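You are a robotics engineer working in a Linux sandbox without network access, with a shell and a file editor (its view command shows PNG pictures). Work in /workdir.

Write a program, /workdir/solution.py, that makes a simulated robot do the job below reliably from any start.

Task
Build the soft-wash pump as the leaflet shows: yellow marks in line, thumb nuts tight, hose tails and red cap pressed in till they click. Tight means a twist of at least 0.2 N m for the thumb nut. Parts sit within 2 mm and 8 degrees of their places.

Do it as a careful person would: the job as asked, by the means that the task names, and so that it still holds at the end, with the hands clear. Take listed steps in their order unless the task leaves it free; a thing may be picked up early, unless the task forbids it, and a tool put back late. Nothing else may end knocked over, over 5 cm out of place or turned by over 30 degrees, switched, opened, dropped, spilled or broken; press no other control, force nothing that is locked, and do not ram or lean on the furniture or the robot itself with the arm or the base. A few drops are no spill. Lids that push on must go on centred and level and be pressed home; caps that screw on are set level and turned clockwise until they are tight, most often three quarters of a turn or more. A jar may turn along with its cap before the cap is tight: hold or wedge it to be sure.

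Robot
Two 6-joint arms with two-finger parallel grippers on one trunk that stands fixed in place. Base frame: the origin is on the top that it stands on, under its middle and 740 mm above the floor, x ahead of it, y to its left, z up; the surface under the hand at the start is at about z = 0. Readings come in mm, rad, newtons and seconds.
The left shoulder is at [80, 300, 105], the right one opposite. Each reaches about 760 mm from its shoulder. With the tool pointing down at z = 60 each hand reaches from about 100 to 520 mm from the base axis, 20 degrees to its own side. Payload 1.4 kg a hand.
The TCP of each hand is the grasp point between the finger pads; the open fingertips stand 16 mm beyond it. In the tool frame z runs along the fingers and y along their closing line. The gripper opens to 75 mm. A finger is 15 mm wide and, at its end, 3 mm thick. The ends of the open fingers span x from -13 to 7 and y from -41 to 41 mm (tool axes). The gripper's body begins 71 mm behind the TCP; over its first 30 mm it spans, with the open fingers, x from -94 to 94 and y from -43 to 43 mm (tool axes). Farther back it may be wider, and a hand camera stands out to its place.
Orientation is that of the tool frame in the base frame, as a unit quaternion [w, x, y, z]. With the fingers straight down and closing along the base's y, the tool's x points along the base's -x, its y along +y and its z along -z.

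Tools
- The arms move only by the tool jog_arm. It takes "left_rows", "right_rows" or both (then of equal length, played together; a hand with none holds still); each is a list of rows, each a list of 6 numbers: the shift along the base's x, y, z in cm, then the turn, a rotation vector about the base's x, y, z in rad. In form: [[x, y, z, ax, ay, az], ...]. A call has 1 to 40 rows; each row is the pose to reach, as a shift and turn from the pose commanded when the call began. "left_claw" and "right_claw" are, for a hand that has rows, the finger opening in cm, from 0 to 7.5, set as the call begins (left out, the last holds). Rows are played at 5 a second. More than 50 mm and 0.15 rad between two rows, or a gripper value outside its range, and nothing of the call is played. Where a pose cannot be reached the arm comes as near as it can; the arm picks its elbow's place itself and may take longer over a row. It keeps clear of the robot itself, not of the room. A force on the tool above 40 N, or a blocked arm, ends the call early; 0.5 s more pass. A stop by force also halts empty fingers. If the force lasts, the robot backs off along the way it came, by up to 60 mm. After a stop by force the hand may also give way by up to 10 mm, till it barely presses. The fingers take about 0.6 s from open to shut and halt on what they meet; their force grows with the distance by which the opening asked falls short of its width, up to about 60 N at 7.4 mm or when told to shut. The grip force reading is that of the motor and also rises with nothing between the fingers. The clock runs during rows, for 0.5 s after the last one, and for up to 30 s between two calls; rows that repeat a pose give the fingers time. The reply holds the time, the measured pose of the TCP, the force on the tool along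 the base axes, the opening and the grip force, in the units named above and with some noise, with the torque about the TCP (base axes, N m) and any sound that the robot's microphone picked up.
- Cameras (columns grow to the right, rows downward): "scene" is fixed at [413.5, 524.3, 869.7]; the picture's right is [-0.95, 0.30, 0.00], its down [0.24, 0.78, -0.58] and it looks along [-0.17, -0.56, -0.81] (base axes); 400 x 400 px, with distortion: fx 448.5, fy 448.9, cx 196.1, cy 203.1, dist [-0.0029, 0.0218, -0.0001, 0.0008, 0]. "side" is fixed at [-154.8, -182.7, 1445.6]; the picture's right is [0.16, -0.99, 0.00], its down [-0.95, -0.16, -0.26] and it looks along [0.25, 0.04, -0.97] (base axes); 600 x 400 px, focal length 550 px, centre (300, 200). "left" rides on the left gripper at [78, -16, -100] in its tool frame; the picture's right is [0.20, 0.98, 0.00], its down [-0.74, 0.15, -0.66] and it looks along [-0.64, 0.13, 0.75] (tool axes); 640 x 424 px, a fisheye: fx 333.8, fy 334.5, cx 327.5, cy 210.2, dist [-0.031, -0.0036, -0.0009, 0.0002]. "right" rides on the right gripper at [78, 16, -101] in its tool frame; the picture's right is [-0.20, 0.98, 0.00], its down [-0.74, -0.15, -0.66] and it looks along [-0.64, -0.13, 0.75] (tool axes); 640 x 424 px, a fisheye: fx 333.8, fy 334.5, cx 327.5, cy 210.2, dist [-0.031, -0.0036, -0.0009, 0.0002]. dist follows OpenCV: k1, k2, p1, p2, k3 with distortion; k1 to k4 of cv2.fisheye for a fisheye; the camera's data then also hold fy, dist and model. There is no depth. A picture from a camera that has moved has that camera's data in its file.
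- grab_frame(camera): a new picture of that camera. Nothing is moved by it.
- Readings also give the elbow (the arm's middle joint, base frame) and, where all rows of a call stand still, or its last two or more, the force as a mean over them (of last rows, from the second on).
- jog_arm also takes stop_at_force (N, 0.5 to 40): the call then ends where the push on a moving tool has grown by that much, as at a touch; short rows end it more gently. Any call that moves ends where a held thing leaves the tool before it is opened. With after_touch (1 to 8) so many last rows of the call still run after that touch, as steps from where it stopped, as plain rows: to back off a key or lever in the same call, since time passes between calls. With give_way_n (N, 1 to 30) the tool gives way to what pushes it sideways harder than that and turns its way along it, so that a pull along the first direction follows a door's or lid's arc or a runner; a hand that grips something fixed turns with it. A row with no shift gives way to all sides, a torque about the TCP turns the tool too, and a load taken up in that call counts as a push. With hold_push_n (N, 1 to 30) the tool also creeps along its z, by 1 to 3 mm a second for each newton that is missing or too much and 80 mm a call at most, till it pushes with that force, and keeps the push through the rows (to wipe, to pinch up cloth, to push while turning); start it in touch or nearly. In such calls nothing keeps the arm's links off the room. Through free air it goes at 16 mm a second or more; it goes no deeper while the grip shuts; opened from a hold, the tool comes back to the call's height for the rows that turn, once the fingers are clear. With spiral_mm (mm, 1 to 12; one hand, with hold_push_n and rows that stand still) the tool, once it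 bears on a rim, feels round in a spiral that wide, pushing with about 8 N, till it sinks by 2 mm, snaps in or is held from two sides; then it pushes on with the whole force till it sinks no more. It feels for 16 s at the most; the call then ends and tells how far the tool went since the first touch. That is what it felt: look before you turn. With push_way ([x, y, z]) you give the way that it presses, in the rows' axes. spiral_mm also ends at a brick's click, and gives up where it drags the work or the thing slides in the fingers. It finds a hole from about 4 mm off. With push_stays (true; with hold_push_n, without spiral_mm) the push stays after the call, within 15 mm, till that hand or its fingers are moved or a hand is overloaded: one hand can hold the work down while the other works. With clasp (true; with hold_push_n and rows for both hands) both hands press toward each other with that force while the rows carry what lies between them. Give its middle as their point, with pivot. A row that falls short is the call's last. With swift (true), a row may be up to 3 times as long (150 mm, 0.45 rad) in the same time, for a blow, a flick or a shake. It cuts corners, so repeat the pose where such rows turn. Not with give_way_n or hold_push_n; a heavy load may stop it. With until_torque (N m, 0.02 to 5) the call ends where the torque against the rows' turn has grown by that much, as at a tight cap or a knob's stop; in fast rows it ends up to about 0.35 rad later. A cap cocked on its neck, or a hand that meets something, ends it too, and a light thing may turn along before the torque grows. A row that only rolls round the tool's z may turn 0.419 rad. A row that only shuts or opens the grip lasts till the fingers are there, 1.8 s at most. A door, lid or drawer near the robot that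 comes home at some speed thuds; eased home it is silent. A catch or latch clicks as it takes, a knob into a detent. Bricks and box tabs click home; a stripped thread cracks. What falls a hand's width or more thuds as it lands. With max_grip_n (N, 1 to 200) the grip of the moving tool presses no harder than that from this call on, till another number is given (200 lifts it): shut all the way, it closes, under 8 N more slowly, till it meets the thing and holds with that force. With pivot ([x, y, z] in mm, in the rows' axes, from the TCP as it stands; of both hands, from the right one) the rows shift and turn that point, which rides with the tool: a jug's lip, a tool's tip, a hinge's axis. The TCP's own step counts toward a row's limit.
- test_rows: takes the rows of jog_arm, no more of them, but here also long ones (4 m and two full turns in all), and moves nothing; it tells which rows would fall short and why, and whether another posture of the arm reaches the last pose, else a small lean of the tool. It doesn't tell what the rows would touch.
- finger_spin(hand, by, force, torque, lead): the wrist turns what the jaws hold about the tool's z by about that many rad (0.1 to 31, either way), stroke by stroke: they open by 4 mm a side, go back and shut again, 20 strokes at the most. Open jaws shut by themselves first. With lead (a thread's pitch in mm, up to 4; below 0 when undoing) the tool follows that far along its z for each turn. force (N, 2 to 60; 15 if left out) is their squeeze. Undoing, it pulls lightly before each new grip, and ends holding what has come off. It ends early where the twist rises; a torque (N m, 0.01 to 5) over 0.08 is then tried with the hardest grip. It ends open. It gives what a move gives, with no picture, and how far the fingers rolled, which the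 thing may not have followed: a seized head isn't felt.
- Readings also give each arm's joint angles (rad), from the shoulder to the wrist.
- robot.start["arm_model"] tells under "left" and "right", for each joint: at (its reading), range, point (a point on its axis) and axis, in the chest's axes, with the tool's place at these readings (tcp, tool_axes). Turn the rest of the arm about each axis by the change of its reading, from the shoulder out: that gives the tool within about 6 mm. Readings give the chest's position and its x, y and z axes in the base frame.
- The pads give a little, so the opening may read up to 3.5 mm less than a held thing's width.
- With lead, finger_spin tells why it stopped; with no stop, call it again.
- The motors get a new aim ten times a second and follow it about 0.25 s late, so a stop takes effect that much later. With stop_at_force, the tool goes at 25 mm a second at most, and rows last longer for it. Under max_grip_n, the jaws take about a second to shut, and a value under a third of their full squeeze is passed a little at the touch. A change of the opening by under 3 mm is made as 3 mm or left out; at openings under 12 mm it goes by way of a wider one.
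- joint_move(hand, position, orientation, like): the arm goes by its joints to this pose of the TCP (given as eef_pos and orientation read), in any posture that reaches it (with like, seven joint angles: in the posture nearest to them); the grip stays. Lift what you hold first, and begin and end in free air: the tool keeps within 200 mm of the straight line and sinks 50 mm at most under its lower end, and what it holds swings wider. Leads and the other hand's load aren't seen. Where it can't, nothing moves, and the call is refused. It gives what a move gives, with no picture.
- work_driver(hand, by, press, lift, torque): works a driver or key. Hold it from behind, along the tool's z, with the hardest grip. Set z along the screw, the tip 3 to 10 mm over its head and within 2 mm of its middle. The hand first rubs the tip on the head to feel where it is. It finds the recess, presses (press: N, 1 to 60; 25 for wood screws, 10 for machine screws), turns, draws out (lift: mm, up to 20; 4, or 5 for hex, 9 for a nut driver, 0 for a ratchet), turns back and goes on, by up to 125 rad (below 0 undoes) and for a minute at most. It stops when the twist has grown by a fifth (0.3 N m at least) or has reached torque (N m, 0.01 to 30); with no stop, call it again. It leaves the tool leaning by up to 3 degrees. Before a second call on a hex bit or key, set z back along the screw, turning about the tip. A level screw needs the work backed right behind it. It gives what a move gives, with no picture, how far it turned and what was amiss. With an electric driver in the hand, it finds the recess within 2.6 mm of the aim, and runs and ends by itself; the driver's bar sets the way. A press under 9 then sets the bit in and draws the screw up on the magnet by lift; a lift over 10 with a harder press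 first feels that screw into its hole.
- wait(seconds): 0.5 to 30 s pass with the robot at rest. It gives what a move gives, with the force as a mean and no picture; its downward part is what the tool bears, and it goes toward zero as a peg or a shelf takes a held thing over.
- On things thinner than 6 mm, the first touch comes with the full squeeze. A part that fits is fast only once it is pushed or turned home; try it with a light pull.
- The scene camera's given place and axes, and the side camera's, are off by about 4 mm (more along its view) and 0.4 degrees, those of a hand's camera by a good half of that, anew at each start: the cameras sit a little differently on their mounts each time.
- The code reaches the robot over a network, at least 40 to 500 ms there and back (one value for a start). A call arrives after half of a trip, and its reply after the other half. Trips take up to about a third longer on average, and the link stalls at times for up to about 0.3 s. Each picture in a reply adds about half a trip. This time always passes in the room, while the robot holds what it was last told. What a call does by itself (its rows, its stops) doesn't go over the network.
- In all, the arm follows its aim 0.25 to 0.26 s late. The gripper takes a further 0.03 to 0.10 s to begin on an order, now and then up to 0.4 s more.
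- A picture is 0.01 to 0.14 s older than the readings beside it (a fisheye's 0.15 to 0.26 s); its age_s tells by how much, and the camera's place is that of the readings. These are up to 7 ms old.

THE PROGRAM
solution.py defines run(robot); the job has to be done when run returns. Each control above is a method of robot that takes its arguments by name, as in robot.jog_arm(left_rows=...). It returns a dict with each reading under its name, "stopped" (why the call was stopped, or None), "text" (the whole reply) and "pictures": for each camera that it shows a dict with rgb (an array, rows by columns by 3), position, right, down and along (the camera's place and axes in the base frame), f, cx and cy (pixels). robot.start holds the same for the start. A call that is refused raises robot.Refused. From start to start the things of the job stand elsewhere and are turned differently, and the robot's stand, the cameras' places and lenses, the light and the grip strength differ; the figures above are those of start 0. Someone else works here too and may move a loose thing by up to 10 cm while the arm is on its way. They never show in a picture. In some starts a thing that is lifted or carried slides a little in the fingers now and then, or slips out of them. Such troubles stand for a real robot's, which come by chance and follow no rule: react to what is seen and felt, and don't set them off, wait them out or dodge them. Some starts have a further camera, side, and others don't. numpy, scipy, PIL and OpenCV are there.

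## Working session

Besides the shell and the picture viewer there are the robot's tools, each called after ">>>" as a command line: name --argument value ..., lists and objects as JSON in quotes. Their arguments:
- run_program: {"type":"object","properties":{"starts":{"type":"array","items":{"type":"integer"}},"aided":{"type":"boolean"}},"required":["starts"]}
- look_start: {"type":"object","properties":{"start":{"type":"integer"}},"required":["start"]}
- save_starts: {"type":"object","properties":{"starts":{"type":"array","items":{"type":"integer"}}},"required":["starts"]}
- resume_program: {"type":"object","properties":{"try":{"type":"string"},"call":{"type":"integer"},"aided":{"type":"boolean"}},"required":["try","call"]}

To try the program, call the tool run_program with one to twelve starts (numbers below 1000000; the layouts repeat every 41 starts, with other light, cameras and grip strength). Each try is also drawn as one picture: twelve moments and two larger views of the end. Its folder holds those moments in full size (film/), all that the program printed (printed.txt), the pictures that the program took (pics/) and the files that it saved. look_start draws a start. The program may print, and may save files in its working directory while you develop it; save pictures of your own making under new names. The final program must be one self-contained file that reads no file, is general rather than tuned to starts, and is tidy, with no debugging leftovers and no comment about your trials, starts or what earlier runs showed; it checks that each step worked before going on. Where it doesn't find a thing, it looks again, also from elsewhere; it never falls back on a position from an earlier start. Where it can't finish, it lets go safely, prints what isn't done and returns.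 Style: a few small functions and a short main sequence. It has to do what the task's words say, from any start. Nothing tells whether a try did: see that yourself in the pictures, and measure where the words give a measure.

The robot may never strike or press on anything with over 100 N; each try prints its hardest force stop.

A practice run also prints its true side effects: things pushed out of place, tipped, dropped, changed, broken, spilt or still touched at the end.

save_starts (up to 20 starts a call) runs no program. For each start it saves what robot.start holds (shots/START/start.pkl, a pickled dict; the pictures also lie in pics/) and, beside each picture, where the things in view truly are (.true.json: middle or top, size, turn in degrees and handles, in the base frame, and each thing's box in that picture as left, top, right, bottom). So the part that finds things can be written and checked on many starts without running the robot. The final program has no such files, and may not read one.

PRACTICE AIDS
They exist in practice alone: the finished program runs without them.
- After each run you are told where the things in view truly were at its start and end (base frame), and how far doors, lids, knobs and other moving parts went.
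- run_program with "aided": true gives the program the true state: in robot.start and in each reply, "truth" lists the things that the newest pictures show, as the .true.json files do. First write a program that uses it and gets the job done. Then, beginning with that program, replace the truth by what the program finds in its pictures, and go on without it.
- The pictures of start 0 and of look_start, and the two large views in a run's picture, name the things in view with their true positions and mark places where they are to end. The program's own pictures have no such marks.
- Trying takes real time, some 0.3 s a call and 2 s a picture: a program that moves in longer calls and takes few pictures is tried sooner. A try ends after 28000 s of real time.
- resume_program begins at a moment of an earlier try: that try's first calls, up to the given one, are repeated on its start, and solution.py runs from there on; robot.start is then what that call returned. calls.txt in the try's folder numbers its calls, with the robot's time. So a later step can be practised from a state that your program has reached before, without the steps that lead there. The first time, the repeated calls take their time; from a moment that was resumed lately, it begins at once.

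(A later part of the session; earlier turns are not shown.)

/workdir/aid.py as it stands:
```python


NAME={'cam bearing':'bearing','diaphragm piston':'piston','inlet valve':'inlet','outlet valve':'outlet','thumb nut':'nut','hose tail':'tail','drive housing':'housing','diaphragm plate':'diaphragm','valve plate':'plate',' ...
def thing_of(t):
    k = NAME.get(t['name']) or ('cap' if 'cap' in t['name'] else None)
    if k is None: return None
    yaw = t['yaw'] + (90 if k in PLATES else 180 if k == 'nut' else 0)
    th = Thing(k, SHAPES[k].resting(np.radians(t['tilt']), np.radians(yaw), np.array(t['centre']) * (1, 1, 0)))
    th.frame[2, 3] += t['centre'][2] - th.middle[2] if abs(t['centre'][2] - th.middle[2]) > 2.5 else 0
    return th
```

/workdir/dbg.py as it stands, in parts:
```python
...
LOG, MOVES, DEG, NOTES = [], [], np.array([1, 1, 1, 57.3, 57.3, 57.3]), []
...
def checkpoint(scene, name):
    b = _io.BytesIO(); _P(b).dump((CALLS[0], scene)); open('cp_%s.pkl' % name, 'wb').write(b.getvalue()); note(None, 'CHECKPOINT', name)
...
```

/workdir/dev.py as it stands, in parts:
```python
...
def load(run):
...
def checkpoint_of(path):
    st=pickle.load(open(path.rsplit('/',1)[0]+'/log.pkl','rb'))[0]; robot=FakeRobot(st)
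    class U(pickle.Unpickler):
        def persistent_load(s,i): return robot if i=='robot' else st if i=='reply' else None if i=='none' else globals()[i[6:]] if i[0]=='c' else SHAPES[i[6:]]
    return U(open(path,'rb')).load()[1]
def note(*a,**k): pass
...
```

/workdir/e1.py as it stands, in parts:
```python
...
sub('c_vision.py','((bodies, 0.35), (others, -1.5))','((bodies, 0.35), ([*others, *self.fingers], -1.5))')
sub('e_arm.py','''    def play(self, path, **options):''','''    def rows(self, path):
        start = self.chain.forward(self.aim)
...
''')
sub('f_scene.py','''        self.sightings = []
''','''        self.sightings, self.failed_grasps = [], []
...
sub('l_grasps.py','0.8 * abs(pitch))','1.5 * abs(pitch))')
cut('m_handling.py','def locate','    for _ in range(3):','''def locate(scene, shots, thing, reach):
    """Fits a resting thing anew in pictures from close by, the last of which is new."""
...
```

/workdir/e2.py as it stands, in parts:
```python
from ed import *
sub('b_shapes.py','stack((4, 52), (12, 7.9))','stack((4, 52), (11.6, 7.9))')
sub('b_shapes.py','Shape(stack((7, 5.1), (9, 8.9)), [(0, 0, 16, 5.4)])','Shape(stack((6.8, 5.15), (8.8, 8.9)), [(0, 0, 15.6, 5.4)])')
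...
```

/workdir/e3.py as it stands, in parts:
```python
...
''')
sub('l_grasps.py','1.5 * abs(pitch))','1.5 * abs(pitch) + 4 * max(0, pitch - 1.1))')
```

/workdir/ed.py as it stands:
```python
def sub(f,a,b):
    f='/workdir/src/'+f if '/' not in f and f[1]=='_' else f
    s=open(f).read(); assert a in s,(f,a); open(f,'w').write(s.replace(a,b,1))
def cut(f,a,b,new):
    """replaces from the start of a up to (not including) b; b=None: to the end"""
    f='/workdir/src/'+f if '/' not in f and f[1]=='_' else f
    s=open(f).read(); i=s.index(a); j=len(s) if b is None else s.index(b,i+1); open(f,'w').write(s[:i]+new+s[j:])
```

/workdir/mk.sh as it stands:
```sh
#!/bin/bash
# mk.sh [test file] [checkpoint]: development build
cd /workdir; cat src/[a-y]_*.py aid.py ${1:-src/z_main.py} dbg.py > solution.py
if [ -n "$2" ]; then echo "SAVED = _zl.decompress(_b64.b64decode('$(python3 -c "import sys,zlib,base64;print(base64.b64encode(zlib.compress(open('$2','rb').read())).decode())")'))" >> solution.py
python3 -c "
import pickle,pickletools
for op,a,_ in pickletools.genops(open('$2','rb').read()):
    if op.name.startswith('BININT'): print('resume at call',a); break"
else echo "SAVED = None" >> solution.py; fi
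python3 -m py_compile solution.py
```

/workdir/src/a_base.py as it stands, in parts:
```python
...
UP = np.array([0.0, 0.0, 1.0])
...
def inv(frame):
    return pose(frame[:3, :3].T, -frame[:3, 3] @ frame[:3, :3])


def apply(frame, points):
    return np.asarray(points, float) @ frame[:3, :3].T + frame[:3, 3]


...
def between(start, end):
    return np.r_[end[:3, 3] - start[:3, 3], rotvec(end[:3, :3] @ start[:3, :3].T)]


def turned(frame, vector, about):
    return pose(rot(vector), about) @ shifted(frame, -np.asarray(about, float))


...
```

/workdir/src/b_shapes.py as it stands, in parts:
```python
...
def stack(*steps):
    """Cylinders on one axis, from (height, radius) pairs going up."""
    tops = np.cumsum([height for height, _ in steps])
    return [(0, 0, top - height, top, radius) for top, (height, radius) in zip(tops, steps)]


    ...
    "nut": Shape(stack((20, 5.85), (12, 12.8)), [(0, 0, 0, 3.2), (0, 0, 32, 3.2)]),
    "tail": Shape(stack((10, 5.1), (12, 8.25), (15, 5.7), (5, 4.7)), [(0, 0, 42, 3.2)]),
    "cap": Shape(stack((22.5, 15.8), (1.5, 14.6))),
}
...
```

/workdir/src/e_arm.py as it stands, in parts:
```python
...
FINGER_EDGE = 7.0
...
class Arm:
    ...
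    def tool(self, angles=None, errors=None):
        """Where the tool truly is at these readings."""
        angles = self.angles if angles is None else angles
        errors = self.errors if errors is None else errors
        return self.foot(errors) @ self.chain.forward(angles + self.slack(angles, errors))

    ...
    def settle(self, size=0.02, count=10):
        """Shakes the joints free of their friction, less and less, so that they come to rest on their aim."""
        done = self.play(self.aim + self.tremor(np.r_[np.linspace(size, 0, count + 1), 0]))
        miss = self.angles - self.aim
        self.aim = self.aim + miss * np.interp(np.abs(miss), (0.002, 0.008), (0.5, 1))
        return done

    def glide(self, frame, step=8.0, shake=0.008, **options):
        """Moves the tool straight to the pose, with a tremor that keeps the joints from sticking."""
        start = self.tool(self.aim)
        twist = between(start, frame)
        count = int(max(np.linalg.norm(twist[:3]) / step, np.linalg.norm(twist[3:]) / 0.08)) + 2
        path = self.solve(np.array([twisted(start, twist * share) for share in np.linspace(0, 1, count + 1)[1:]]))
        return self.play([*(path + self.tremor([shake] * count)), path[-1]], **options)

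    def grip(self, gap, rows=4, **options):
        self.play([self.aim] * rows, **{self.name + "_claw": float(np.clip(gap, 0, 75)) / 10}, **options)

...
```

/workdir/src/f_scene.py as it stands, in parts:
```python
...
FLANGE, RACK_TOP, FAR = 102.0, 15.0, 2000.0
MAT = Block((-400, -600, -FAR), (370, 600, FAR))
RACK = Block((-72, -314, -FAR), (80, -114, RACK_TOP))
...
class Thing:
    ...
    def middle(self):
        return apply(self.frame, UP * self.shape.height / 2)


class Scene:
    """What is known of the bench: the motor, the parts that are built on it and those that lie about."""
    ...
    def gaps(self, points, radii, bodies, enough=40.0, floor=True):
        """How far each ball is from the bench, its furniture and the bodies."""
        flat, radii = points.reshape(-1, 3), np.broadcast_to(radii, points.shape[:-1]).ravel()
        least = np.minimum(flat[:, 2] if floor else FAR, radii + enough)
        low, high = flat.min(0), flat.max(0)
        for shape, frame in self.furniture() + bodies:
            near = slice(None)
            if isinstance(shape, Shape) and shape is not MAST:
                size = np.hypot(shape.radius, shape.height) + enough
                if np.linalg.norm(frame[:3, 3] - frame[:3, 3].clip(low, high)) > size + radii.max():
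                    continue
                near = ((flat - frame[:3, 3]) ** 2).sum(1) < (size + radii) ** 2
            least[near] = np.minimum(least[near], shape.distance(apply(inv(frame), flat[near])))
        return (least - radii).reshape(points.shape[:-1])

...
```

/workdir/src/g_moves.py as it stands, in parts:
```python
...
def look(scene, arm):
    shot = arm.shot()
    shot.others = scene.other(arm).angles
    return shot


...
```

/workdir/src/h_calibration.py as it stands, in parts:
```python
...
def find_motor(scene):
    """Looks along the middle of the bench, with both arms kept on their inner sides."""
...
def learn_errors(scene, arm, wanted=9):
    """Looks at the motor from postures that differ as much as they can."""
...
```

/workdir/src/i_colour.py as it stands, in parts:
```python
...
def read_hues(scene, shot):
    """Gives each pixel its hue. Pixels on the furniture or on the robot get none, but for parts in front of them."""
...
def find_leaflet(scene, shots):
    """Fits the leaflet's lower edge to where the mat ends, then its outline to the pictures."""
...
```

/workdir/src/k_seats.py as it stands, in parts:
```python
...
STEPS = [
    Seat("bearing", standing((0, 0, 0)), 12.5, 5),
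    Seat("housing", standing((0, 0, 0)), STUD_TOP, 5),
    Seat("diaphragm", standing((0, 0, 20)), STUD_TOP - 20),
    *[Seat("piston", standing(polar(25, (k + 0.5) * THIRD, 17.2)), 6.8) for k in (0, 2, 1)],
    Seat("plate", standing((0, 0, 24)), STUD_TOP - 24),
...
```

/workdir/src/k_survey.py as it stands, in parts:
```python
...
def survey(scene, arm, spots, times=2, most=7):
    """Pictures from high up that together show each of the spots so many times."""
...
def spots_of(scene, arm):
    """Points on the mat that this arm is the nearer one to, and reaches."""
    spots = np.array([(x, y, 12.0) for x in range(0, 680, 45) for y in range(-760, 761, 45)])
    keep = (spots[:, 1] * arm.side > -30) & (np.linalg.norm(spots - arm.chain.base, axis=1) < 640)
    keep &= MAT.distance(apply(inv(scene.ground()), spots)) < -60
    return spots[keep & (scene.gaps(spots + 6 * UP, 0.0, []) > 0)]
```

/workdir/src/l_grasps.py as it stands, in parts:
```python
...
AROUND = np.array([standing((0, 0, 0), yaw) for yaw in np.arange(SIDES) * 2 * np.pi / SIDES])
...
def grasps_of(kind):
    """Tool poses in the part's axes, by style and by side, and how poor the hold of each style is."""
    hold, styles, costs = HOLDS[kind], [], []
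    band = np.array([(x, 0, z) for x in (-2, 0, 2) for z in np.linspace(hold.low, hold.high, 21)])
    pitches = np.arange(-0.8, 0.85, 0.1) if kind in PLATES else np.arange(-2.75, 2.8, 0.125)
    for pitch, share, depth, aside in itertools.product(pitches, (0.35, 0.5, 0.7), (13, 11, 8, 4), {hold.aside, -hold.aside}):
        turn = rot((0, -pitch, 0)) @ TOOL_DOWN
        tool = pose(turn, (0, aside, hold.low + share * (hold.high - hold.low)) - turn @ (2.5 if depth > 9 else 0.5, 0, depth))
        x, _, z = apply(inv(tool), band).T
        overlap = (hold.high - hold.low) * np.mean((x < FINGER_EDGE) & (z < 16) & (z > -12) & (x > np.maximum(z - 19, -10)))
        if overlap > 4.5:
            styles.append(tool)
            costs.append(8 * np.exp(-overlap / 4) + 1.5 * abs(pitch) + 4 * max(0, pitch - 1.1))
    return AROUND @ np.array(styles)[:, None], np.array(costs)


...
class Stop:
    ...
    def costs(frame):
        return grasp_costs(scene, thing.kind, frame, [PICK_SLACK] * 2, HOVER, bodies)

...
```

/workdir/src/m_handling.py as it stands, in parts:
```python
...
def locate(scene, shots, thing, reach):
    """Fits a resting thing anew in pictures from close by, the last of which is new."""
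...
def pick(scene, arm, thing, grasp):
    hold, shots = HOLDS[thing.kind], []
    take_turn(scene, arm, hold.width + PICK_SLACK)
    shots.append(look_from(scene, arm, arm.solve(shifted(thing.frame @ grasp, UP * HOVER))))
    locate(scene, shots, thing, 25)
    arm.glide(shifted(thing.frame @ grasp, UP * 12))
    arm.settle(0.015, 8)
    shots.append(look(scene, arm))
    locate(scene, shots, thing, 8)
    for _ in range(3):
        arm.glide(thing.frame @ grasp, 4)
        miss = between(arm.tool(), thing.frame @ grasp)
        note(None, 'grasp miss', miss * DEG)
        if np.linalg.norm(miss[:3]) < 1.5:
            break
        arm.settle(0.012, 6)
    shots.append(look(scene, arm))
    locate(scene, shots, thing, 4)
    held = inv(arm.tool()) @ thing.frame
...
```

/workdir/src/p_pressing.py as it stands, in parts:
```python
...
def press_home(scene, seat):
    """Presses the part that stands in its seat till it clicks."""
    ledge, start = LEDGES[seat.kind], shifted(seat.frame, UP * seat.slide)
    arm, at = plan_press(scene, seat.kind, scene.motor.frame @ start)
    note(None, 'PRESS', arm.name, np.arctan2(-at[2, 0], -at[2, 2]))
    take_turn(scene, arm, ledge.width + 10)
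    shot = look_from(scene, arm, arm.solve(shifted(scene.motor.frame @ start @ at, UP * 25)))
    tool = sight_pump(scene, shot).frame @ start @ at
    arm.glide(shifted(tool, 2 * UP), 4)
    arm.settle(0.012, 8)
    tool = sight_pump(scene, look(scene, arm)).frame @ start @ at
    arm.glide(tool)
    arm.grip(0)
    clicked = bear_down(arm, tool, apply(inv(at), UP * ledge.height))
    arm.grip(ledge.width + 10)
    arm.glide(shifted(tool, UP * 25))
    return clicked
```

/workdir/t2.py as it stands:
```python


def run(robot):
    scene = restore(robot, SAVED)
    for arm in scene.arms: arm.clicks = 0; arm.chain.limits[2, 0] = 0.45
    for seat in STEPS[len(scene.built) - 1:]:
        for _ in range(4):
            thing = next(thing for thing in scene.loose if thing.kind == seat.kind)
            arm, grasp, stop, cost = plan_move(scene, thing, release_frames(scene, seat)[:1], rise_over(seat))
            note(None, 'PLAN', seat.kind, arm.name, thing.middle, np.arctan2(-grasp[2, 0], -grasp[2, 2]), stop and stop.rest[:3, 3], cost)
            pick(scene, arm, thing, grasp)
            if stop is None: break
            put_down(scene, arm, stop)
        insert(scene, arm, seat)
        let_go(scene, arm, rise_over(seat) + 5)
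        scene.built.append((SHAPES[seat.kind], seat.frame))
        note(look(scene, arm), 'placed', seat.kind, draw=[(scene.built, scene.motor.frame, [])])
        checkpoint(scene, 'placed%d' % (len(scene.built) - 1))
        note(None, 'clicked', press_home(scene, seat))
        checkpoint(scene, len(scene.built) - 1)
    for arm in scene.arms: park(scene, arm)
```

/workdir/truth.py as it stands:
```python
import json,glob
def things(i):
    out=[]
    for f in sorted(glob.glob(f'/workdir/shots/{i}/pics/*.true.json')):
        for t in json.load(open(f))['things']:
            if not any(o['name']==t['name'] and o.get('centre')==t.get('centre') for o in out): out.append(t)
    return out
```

View /workdir/v/a.png

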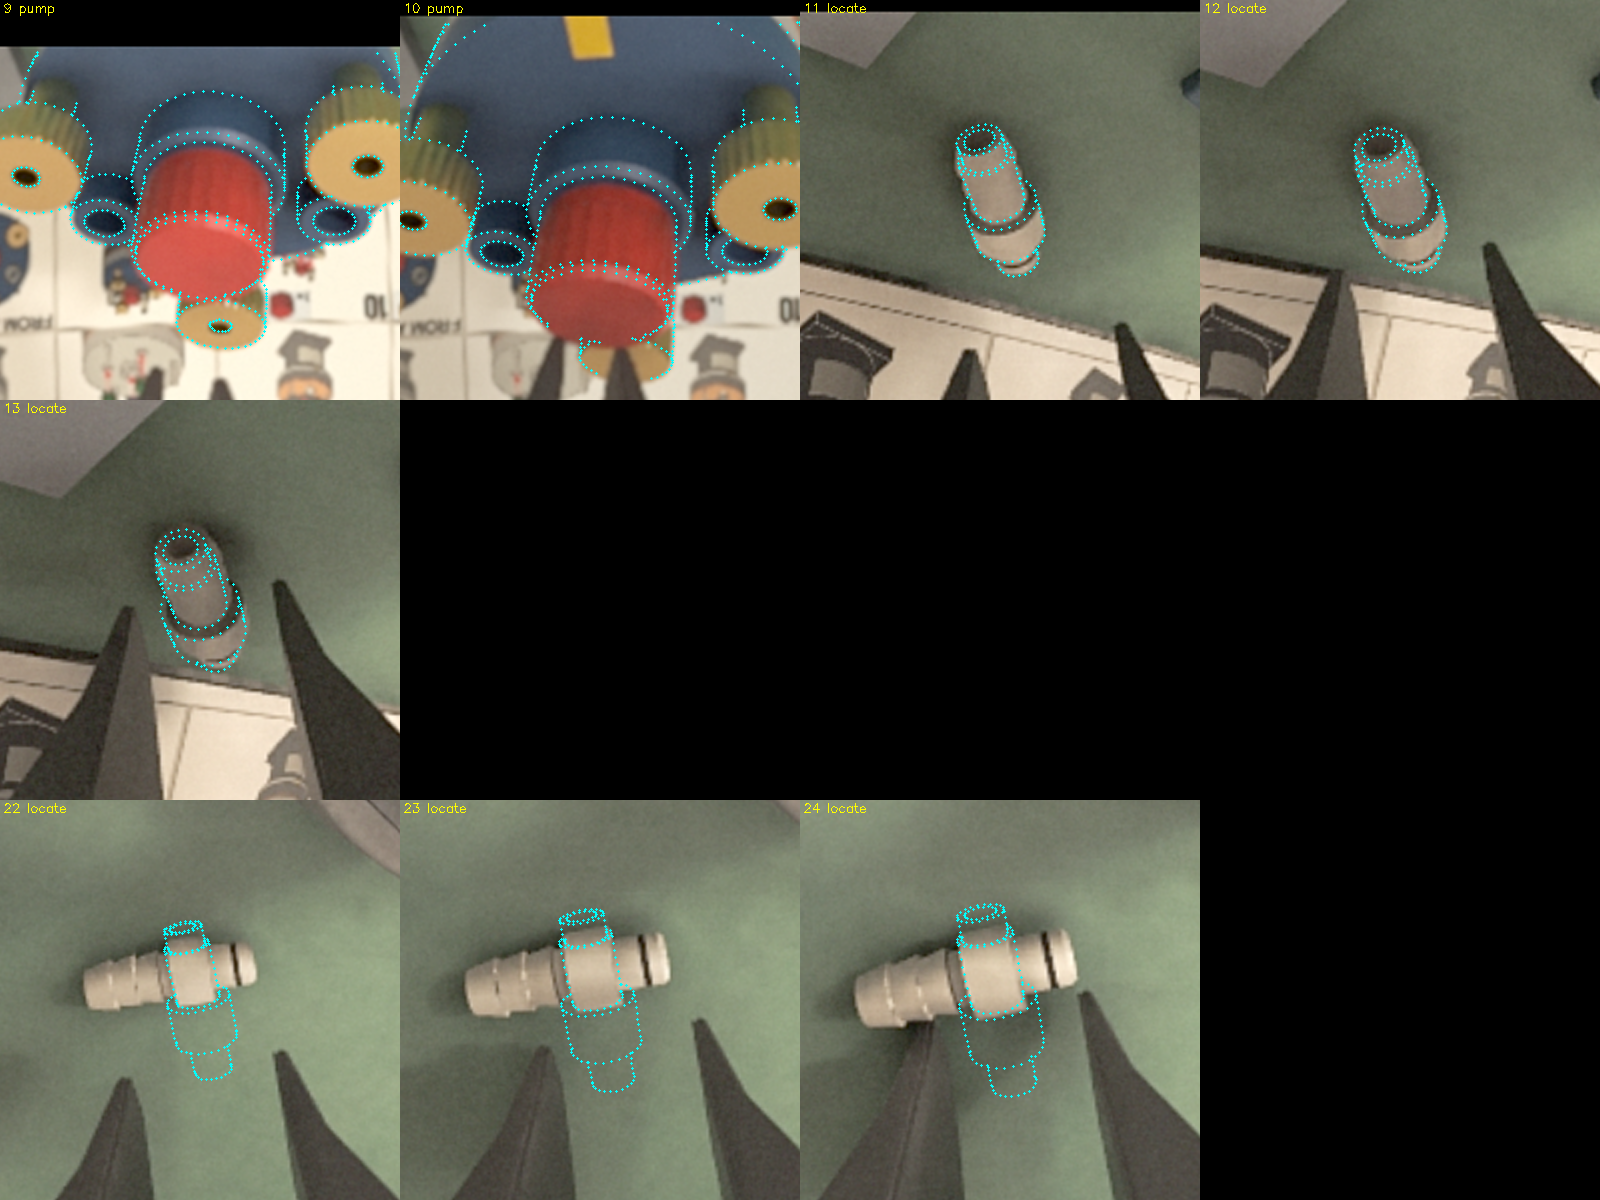

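```bash
cd /workdir && python3 - <<'E'
from dev import *
for run,cs in (('029_start4',range(735,750)),('027_start4',range(729,742))):
  M=pickle.load(open(f'runs/{run}/log.pkl','rb'))[2]
  sc=checkpoint_of('runs/027_start4/cp_in17.pkl'); a=sc.arms[1]
  for m in M:
    if m['c'] in cs and m['h']=='right': print(m['c'], len(m['path']),'q',m['q'],'q-aim mrad',np.round(1000*(m['q']-m['path'][-1])),'moved',np.round(1000*(m['q']-m['q0'])),'z',a.tool(m['q'])[2,3].round(1),a.tool(m['path'][-1])[2,3].round(1),m['force'])
E
```

```text
735 3 q [ 0.01 -0.11  1.3   1.39  0.    0.01] q-aim mrad [  9. -11.   3. -11.   4.   6.] moved [-0.  0. -0. -0. -0. -0.] z 284.5 281.3 [ 1.1 -0.2  0.2]
736 20 q [ 0.8   0.93  0.8   0.82 -0.06 -0.1 ] q-aim mrad [ -2.   2.  19. -12.   7.  10.] moved [ 792. 1046. -508. -569.  -66. -110.] z 54.3 61.1 [5.  5.2 0. ]
737 8 q [ 0.8   0.93  0.79  0.82 -0.07 -0.12] q-aim mrad [  0.  -4.  18. -12.   0.  -2.] moved [  3.  -6.  -1.  -1.  -7. -13.] z 58.3 61.1 [-1.3 -1.9 -1.7]
739 5 q [ 0.8   0.92  0.89  0.74 -0.06 -0.11] q-aim mrad [  2.   4. -11.   4.  -2.  -5.] moved [ -5.  -8.  97. -82.   8.  11.] z 37.0 35.5 [6.1 7.2 1.4]
740 10 q [ 0.8   0.9   0.92  0.72 -0.06 -0.1 ] q-aim mrad [  1. -14.  16. -10.   1.   1.] moved [ -1. -18.  28. -14.   3.   5.] z 38.5 35.5 [-0.9 -1.6 -1. ]
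742 6 q [ 0.8   0.93  0.88  0.75 -0.06 -0.1 ] q-aim mrad [ -1. -15.  -3.  -0.  -1.   1.] moved [ -1.  24. -35.  28.   1.  -1.] z 34.9 25.2 [-3.2 -2.7 -1.1]
743 8 q [ 0.8   0.93  0.89  0.75 -0.06 -0.1 ] q-aim mrad [ -1. -12.   0.  -2.  -1.   1.] moved [-0.  3.  4. -2.  0. -1.] z 32.2 25.2 [0.6 0.2 0.3]
744 4 q [ 0.8   0.93  0.89  0.75 -0.06 -0.1 ] q-aim mrad [ -0. -10.   0.   2.  -0.   1.] moved [1. 3. 0. 4. 0. 0.] z 30.3 25.2 [-1.5 -2.2  0.6]
745 8 q [ 0.8   0.94  0.89  0.75 -0.05 -0.1 ] q-aim mrad [-1. -4. -1.  0.  1.  2.] moved [-1.  6. -2. -1.  2.  2.] z 27.8 25.2 [-0.1  1.2  0.5]
746 3 q [ 0.8   0.94  0.89  0.75 -0.06 -0.1 ] q-aim mrad [ 0. -4. -1.  0.  0. -1.] moved [ 1.  0. -0.  0. -1. -4.] z 27.8 25.2 [0.7 1.  0. ]
747 8 q [ 0.8   0.94  0.89  0.74 -0.06 -0.1 ] q-aim mrad [ 0. -1.  6. -7. -0.  1.] moved [ 0.  3.  8. -8. -1.  2.] z 24.1 25.2 [-3.6 -2.7 -0.3]
749 4 q [ 0.8   0.94  0.89  0.74 -0.05 -0.1 ] q-aim mrad [ 1. -4. -1. -5.  2.  2.] moved [ 0. -4. -2. -5.  2.  1.] z 27.3 24.2 [1.  0.1 1. ]
729 21 q [ 0.8   0.93  0.79  0.82 -0.06 -0.11] q-aim mrad [-1. -1. 14. -9.  5.  9.] moved [ 792. 1042. -513. -566.  -68. -111.] z 57.5 61.1 [5.9 4.7 1.1]
730 8 q [ 0.8   0.91  0.81  0.8  -0.07 -0.11] q-aim mrad [  0. -18.  38. -29.   3.   3.] moved [  2. -17.  24. -20.  -1.  -7.] z 60.7 61.1 [3.2 4.8 1.3]
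732 6 q [ 0.8   0.92  0.88  0.74 -0.06 -0.1 ] q-aim mrad [  2. -12.  -3.   7.  -7.  -6.] moved [ -4.   2.  70. -63.   7.  16.] z 41.1 34.3 [-1.2 -1.5  0.1]
733 10 q [ 0.8   0.92  0.89  0.73 -0.06 -0.09] q-aim mrad [ -1. -10.  -1.   0.  -5.   0.] moved [-3.  1.  2. -7.  2.  6.] z 40.3 34.3 [3.1 2.1 0.6]
735 7 q [ 0.8   0.92  0.97  0.68 -0.05 -0.1 ] q-aim mrad [ 1.  9.  6. -4.  1. -1.] moved [  2.  -1.  82. -55.   2.  -7.] z 17.5 24.2 [-3.9 -4.6 -1.3]
736 8 q [ 0.8   0.92  0.96  0.69 -0.05 -0.1 ] q-aim mrad [ 1. 12. -4.  5.  3.  1.] moved [  1.   3. -10.   9.   2.   2.] z 18.5 24.2 [-0.6 -1.8 -1.2]
737 4 q [ 0.8   0.91  0.96  0.68 -0.05 -0.1 ] q-aim mrad [ 2.  7.  0. -4.  2.  1.] moved [ 0. -5.  5. -8. -1. -0.] z 20.6 24.2 [ 0.5  0.2 -0.8]
738 8 q [ 0.8   0.91  0.95  0.69 -0.06 -0.1 ] q-aim mrad [ 0.  4. -8.  8. -2. -2.] moved [-1. -3. -8. 12. -4. -3.] z 23.9 24.2 [ 0.9  0.3 -0.4]
739 3 q [ 0.8   0.91  0.96  0.68 -0.06 -0.1 ] q-aim mrad [ 1.  4. -7. -1. -1. -3.] moved [  0.   0.   1. -10.   1.  -1.] z 24.2 24.2 [3.3 2.8 0.2]
740 8 q [ 0.8   0.9   0.97  0.67 -0.06 -0.1 ] q-aim mrad [  1.  -3.  12. -11.  -2.  -3.] moved [ -0.  -7.  19. -10.  -1.   0.] z 22.7 24.2 [-1.  -0.3 -2.4]
```

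```bash
cd /workdir && python3 - <<'E'
from ed import *
cut('l_grasps.py','''        x, _, z = apply(inv(tool), band).T''','''    return AROUND @''','''        x, _, z = np.moveaxis(apply(inv(tool), band) + slips[:, None], -1, 0)
        inside = (x < FINGER_EDGE) & (z < 16) & (z > -12) & (x > np.maximum(z - 19, -10))
        overlaps = (hold.high - hold.low) * inside.mean(1)
        if overlaps[0] > 4.5:
            styles.append(tool)
            costs.append(10 * np.exp(-overlaps / 4).mean() + 1.5 * abs(pitch) + 4 * max(0, pitch - 1.1))
''')
sub('l_grasps.py','''    pitches = np.arange(-0.8''','''    slips = np.array([(0, 0, 0), (2.5, 0, 0), (-2.5, 0, 0), (0, 0, 3.5)])
    pitches = np.arange(-0.8''')
sub('f_scene.py','least = np.minimum(flat[:, 2] if floor else FAR, radii + enough)','least = np.minimum(flat[:, 2] + MAT_GRACE if floor else FAR, radii + enough)')
sub('f_scene.py','''MAT = Block''','''MAT_GRACE = 2.5  # the fingertips may brush the mat
MAT = Block''')
sub('b_shapes.py','stack((10, 5.1), (12, 8.25), (15, 5.7), (5, 4.7)), [(0, 0, 42, 3.2)])','stack((10, 5.2), (12, 8.25), (20, 5.4)), [(0, 0, 42, 3.2)])')
sub('b_shapes.py','stack((22.5, 15.8), (1.5, 14.6))','stack((23.6, 15.6))')
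sub('e_arm.py','''    def grip(self''','''    def reach(self, frame, within=1.5):
        """Brings the tool to the pose as exactly as the joints' friction allows."""
        for _ in range(4):
            self.glide(frame, 4)
            note(None, 'miss', between(self.tool(), frame) * DEG)
            if np.linalg.norm(self.tool()[:3, 3] - frame[:3, 3]) < within:
                break
            self.settle(0.014, 6)

    def grip(self''')
cut('m_handling.py','''    for _ in range(3):
        arm.glide(thing.frame @ grasp, 4)''','''    shots.append(look(scene, arm))
    locate(scene, shots, thing, 4)''','''    arm.reach(thing.frame @ grasp)
''')
sub('p_pressing.py','''    arm.glide(tool)
''','''    arm.reach(tool)
''')
sub('t2.py',"    for seat in STEPS[len","    t = [t for t in scene.loose if t.middle[0] < 150][0]; t.frame = turned(t.frame, -UP * 1.57, t.middle)\n    for seat in STEPS[len")
E
./mk.sh t2.py runs/029_start4/cp_16.pkl; grep -n "" runs/029_start4/calls.txt | sed -n '927,933p'
```

```text
resume at call 731
927:927 2112.9 s jog_arm
928:928 2114.4 s jog_arm
929:929 2116.2 s jog_arm
930:930 2118.8 s test_rows
931:931 2121.8 s jog_arm
932:932 2122.6 s jog_arm
933:933 2123.8 s jog_arm
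```

>>> resume_program --try "029_start4" --call 929 --aided true

```text
start 4: the program ran to its end; ended at 2232 s after 62 calls; force stops 0; side effects: none; picture: runs/030_start4/film.png
truly, at the start (base frame, mm): cam bearing middle [243.0, 98.0, 6.0], turned -16.0 degrees; drive housing middle [197.0, 423.0, 10.0], turned 74.0 degrees; diaphragm plate middle [375.0, 534.0, 8.0], turned 111.0 degrees; diaphragm piston middle [472.0, 50.0, 8.0], turned -144.0 degrees; inlet valve middle [306.0, 92.0, 8.0], turned 155.0 degrees; diaphragm piston middle [143.0, 223.0, 8.0], turned 22.0 degrees; inlet valve middle [228.0, -142.0, 8.0], turned 132.0 degrees; diaphragm piston middle [252.0, 272.0, 8.0], turned 180.0 degrees; inlet valve middle [183.0, 83.0, 8.0], turned 35.0 degrees; valve plate middle [360.0, 381.0, 15.0], turned -103.0 degrees; outlet valve middle [343.0, -183.0, 8.0], turned -44.0 degrees; pump cover middle [601.0, 462.0, 22.0], turned 92.0 degrees; thumb nut middle [497.0, -125.0, 13.0], turned -162.0 degrees; thumb nut middle [166.0, 173.0, 13.0], turned 41.0 degrees; thumb nut middle [102.0, 115.0, 13.0], turned -70.0 degrees; hose tail middle [465.0, 116.0, 8.0], turned -128.0 degrees
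truly, at the end (base frame, mm): drive housing middle [355.0, 185.0, 112.0], turned -91.0 degrees; diaphragm plate middle [355.0, 185.0, 130.0], turned 29.0 degrees; valve plate middle [355.0, 185.0, 141.0], turned -91.0 degrees; pump cover middle [355.0, 186.0, 168.0], turned -91.0 degrees; thumb nut middle [398.0, 184.0, 180.0], turned -141.0 degrees; thumb nut middle [334.0, 223.0, 180.0], turned 100.0 degrees; thumb nut middle [333.0, 148.0, 180.0], turned 165.0 degrees; hose tail middle [373.0, 153.0, 186.0], turned -76.0 degrees; hose tail middle [102.0, -15.0, 8.0], turned -141.0 degrees; pressure cap middle [355.0, 186.0, 194.0], turned -82.0 degrees; pump motor middle [355.0, 185.0, 90.0], turned -91.0 degrees
Traceback (most recent call last):
  File "solution.py", line 1772, in run
    _run(_Proxy(robot))
    ~~~~^^^^^^^^^^^^^^^
  File "solution.py", line 1696, in run
    pick(scene, arm, thing, grasp)
    ~~~~^^^^^^^^^^^^^^^^^^^^^^^^^^
  File "solution.py", line 1385, in pick
    locate(scene, shots, thing, 8)
    ~~~~~~^^^^^^^^^^^^^^^^^^^^^^^^
  File "solution.py", line 1373, in locate
    raise Trouble(f"the {thing.kind} is not where it was seen")
<run_path>.Trouble: the tail is not where it was seen
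```

```bash
cd /workdir && cut -c1-150 runs/030_start4/notes.txt | grep -v '^   *[Fr~^]' | grep -v ' pump ' | head -90
```

```text
c732 PLAN tail right [465.  116.    8.6] -1.12 None 6.24
c738 #0 locate tail [ 2.2 -5.5  2.1 -0.3  0.2 -1.3] sh 0.60/149
c741 #1 locate tail [-1.4 -1.6  0.1 -1.4  1.2 -1.4] sh 0.54/291
c742 miss [-1.4 -0.8 -9.4 -0.8  0.8 -0.3]
c744 miss [ 0.2 -0.3 -4.9 -0.4  0.2  0. ]
c746 miss [-0.2  0.2 -0.5 -0.1 -0.1  0.2]
c747 #2 locate tail [ 0.1 -0.4 -0.5  0.1 -0.1  0.8] sh 0.50/428
c748 gap 15.30 16.50 53.40
c750 #3 held [-0.2  0.4 -0.3  0.2 -0.5  0.5] sh 0.42/100 sh 0.42/100
c750 best tool 3.19
c753 #4 held [-0.1 -0.  -0.1 -0.  -0.2 -0. ] sh 0.46/93 sh 0.45/93
c753 #4 OFFSET tail [-0.2  0.5  0.1] [  0.9   0.7 121.2] [2.6 1.5 1. ]
c756 #5 OFFSET tail [ 1.2 -0.3  5. ] [ -0.5  -0.2 120.8] [3.3 2.3 0.8]
c756 CHECKPOINT hover17
c757 peck [-0.6  0.2 -7.8] [ 0.5 -0.5  0. ] [-6.7  0.1 -2.6]
c759 #6 OFFSET tail [-0.2  0.5 -7.6] [  0.8  -1.8 121. ] [1.7 0.6 0.8]
c762 #7 placed tail
c762 CHECKPOINT placed17
c762 press plan 6.23 57
c762 PRESS left 0.40
c772 miss [-0.6 -0.2  0.1  0.   0.1 -0. ]
c774 press 4.00 [ 0.4  0.4 -0.5 -0.   0.   0. ] [0.9 0.1 3.9] 10.90
c775 press 7.00 [ 0.5  0.8 -0.5 -0.   0.1  0. ] [ 0.7 -0.3  6.1] 10.90
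c776 press 10.00 [ 0.2  0.  -0.8  0.1  0.1 -0.1] [-0.7  0.1  7.8] 10.90
c777 press 13.00 [ 0.3  0.3 -1.1  0.1  0.1 -0.1] [ 0.8 -1.3 13. ] 10.90
c778 press 16.00 [-0.2  0.1 -1.6  0.3  0.2 -0. ] [ 0.6 -1.1 16.4] 10.90
c779 press 19.00 [-0.6  0.4 -2.   0.2  0.1 -0. ] [-1.1  1.  17. ] 10.90
c780 press 22.00 [-1.1  0.6 -2.7  0.3  0.2 -0. ] [-0.5 -0.2 19.6] 10.90
c781   ! heard: snap
c781 press 25.00 [-1.4  1.2 -6.8  0.6  1.  -0. ] [ 1.3 -0.7 22.6] 10.90
c784 clicked True
c784 CHECKPOINT 17
c785 PLAN tail left [102.  -15.    8.6] -1.25 [235.9 -17.7  11.2] 13.85
c790 #10 locate tail [ 7.1 -6.  -2.2  0.2  0.2  1.8] sh 0.46/149
c793 #11 locate tail [ 0.2 -0.   2.1  0.3  0.2 -0.5] sh 0.36/296
c793 Traceback (most recent call last):
    _run(_Proxy(robot))
    pick(scene, arm, thing, grasp)
    locate(scene, shots, thing, 8)
<run_path>.Trouble: the tail is not where it was seen
```

```bash
cd /workdir && cat c4.py | head -50; python3 - <<'E'
import glob,pickle,collections
from truth import things
for d in sorted(glob.glob('runs/*')):
    try: L=pickle.load(open(d+'/log.pkl','rb'))[1]
    except Exception: continue
    n=sum(e.get('note')=='survey' for e in L)
    if n: print(d,n,len(glob.glob(d+'/cp_*')),end=' | ')
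c=collections.Counter((t['name'],round(t['tilt']/10)*10, t['centre'][2]>0 and round(t['centre'][2])) for i in range(40) for t in things(i))
print(sorted(c.items()))
E
```

```text
from dev import *
D=pickle.load(open('c1.pkl','rb'))
TR={'motor':(356,-115,102,0),'housing':(132,-71,0,np.radians(72)),'dia':(184,131,0,np.radians(58)),'vplate':(419,39,0,np.radians(10)),'cover':(357,222,0,np.radians(113))}
names=list(TR)
def levers(C,q):
    R,P=C.joints(q); com=P[4]+R@[0,0,60.]
    ay=spins(2,q[0])@[0,1,0.]; ax=spins(2,q[0])@spins(1,q[1:4].sum())@[1,0,0.]
    t=lambda a,p,c:np.cross(c-p,-UP)@a
    return np.array([0,t(ay,P[1],com)/400+0.8*t(ay,P[1],P[3])/400+0.8*t(ay,P[1],P[2])/400,t(ay,P[2],com)/300+0.8*t(ay,P[2],P[3])/300,t(ay,P[3],com)/130,t(ax,P[4],com)/60,t(R[:,2],P[4],P[6])/44])
G={'o':(0,6,.06),'c':(6,12,[2]*3+[.005]*3),'g':(12,18,.02),'t':(18,21,5),'r':(21,24,.02),'l':(24,28,3)}
for s,(am,obs,st) in D.items():
    C={h:Chain(am[h],np.array([0,0,105.])) for h in HANDS}; L0={h:C[h].links.copy() for h in HANDS}
    mount={h:inv(pose(np.array(am[h]['tool_axes']).T,np.array(am[h]['tcp'])+[0,0,105]))@st[h] for h in HANDS}
    obs=[o for o in obs if o['share']>0.6]; S={}
    for h in HANDS:
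        oo=[o for o in obs if o['h']==h]; a=C[h].inverse(np.array([o['read']@inv(mount[h]) for o in oo]))
        S[h]=(a,np.array([levers(C[h],q) for q in a]),np.array([o['rel'] for o in oo]),np.array([names.index(o['name']) for o in oo]))
    for use in ('ocgtr',):
        m=np.zeros(28); pr=np.ones(28)
        for k,(i,j,p) in G.items(): m[i:j]=k in use; pr[i:j]=p
        def errs(x):
            O=np.array([standing(v[:3],v[3]) for v in np.array(list(TR.values()))+x[56:].reshape(-1,4)]); E=[]
            for i,h in enumerate(HANDS):
                a=x[28*i:28*i+28]*m; q,lev,rel,k=S[h]; C[h].links=L0[h].copy(); C[h].links[[1,2,3,5],2]+=a[24:28]
                T=turned(pose(None,a[18:21]),a[21:24],C[h].base)@C[h].forward(q+a[:6]+a[12:18]*lev)@twisted(mount[h],a[6:12])@rel
                E.append(np.c_[T[:,:3,3]-O[k,:3,3],rotvec(T[:,:3,:3]@O[k,:3,:3].transpose(0,2,1))])
            return E
        pri=np.r_[pr,pr,[30,30,10,.1],np.tile([.4,.4,.05,.005],4)]
        x=least_squares(lambda x:np.r_[(np.vstack(errs(x))/[.5,.5,.5,.004,.004,.004]).ravel(),x/pri],np.zeros(76),x_scale=pri,loss='soft_l1').x
        print(s,use.ljust(6),*[(e.std(0)*[1,1,1,57,57,57]) for e in errs(x)],'motor',np.array(TR['motor'])+x[56:60])
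        if use in('ocgtr',):
            for i,h in enumerate(HANDS):
                a=x[28*i:28*i+28]; print('     ',h,'off',(a[:6]*1000).round(),'cam',(a[6:12]*[1,1,1,1000,1000,1000]).round(1),'sag',(a[12:18]*1000).round(),'base',a[18:21].round(1),(a[21:24]*1000).round())Traceback (most recent call last):
  File "<stdin>", line 6, in <module>
  File "<stdin>", line 6, in <genexpr>
AttributeError: 'str' object has no attribute 'get'
```

```bash
cd /workdir && python3 - <<'E'
import glob,pickle,collections
from truth import things
for d in sorted(glob.glob('runs/*')):
    try: L=pickle.load(open(d+'/log.pkl','rb'))[1]; n=sum(e.get('note')=='survey' for e in L)
    except Exception: continue
    if n: print(d[5:],n,len(glob.glob(d+'/cp_0*')),end=' | ')
c=collections.Counter((t['name'][-7:],round(t['tilt']/10)*10, round(t['centre'][2])) for i in range(40) for t in things(i))
print(sorted(c.items()))
E
du -sh runs; df -h /workdir | tail -1
```

```text
012_start1 11 0 | 012_start13 14 0 | 012_start3 12 0 | 012_start4 13 0 | 013_start1 12 1 | 013_start4 12 1 | 017_start1 11 1 | 017_start13 12 1 | 017_start4 12 1 | 018_start1 12 1 | 018_start13 12 1 | 018_start4 12 1 | 020_start1 11 1 | 020_start13 14 1 | 020_start4 11 1 | [((' piston', 0, 8), 117), ((' piston', 180, 8), 2), (('bearing', 0, 6), 40), (('e plate', 0, 15), 40), (('housing', 0, 10), 40), (('m plate', 0, 8), 40), (('p cover', 0, 22), 40), (('se tail', 0, 25), 1), (('se tail', 100, 8), 41), (('t valve', 0, 8), 157), (('t valve', 90, 8), 1), (('t valve', 180, 8), 1), (('umb nut', 70, 11), 1), (('umb nut', 90, 13), 119)]
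1.1G	runs
/dev/vda        252G  2.7G   79G   4% /
```

```bash
cd /workdir && cat > t3.py <<'E'


def run(robot):
    scene = Scene(robot)
    find_motor(scene)
    for arm in scene.arms: learn_errors(scene, arm)
    shots = [s for arm in scene.arms[::-1] for s in survey(scene, arm, spots_of(scene, arm))]
    for s in shots: read_hues(scene, s); LOG[s.n]['note'] = 'survey'; LOG[s.n]['others'] = s.others
    note(None, 'leaflet', find_leaflet(scene, shots))
    checkpoint(scene, 0)
E
./mk.sh t3.py
```

```text
(no output)
```

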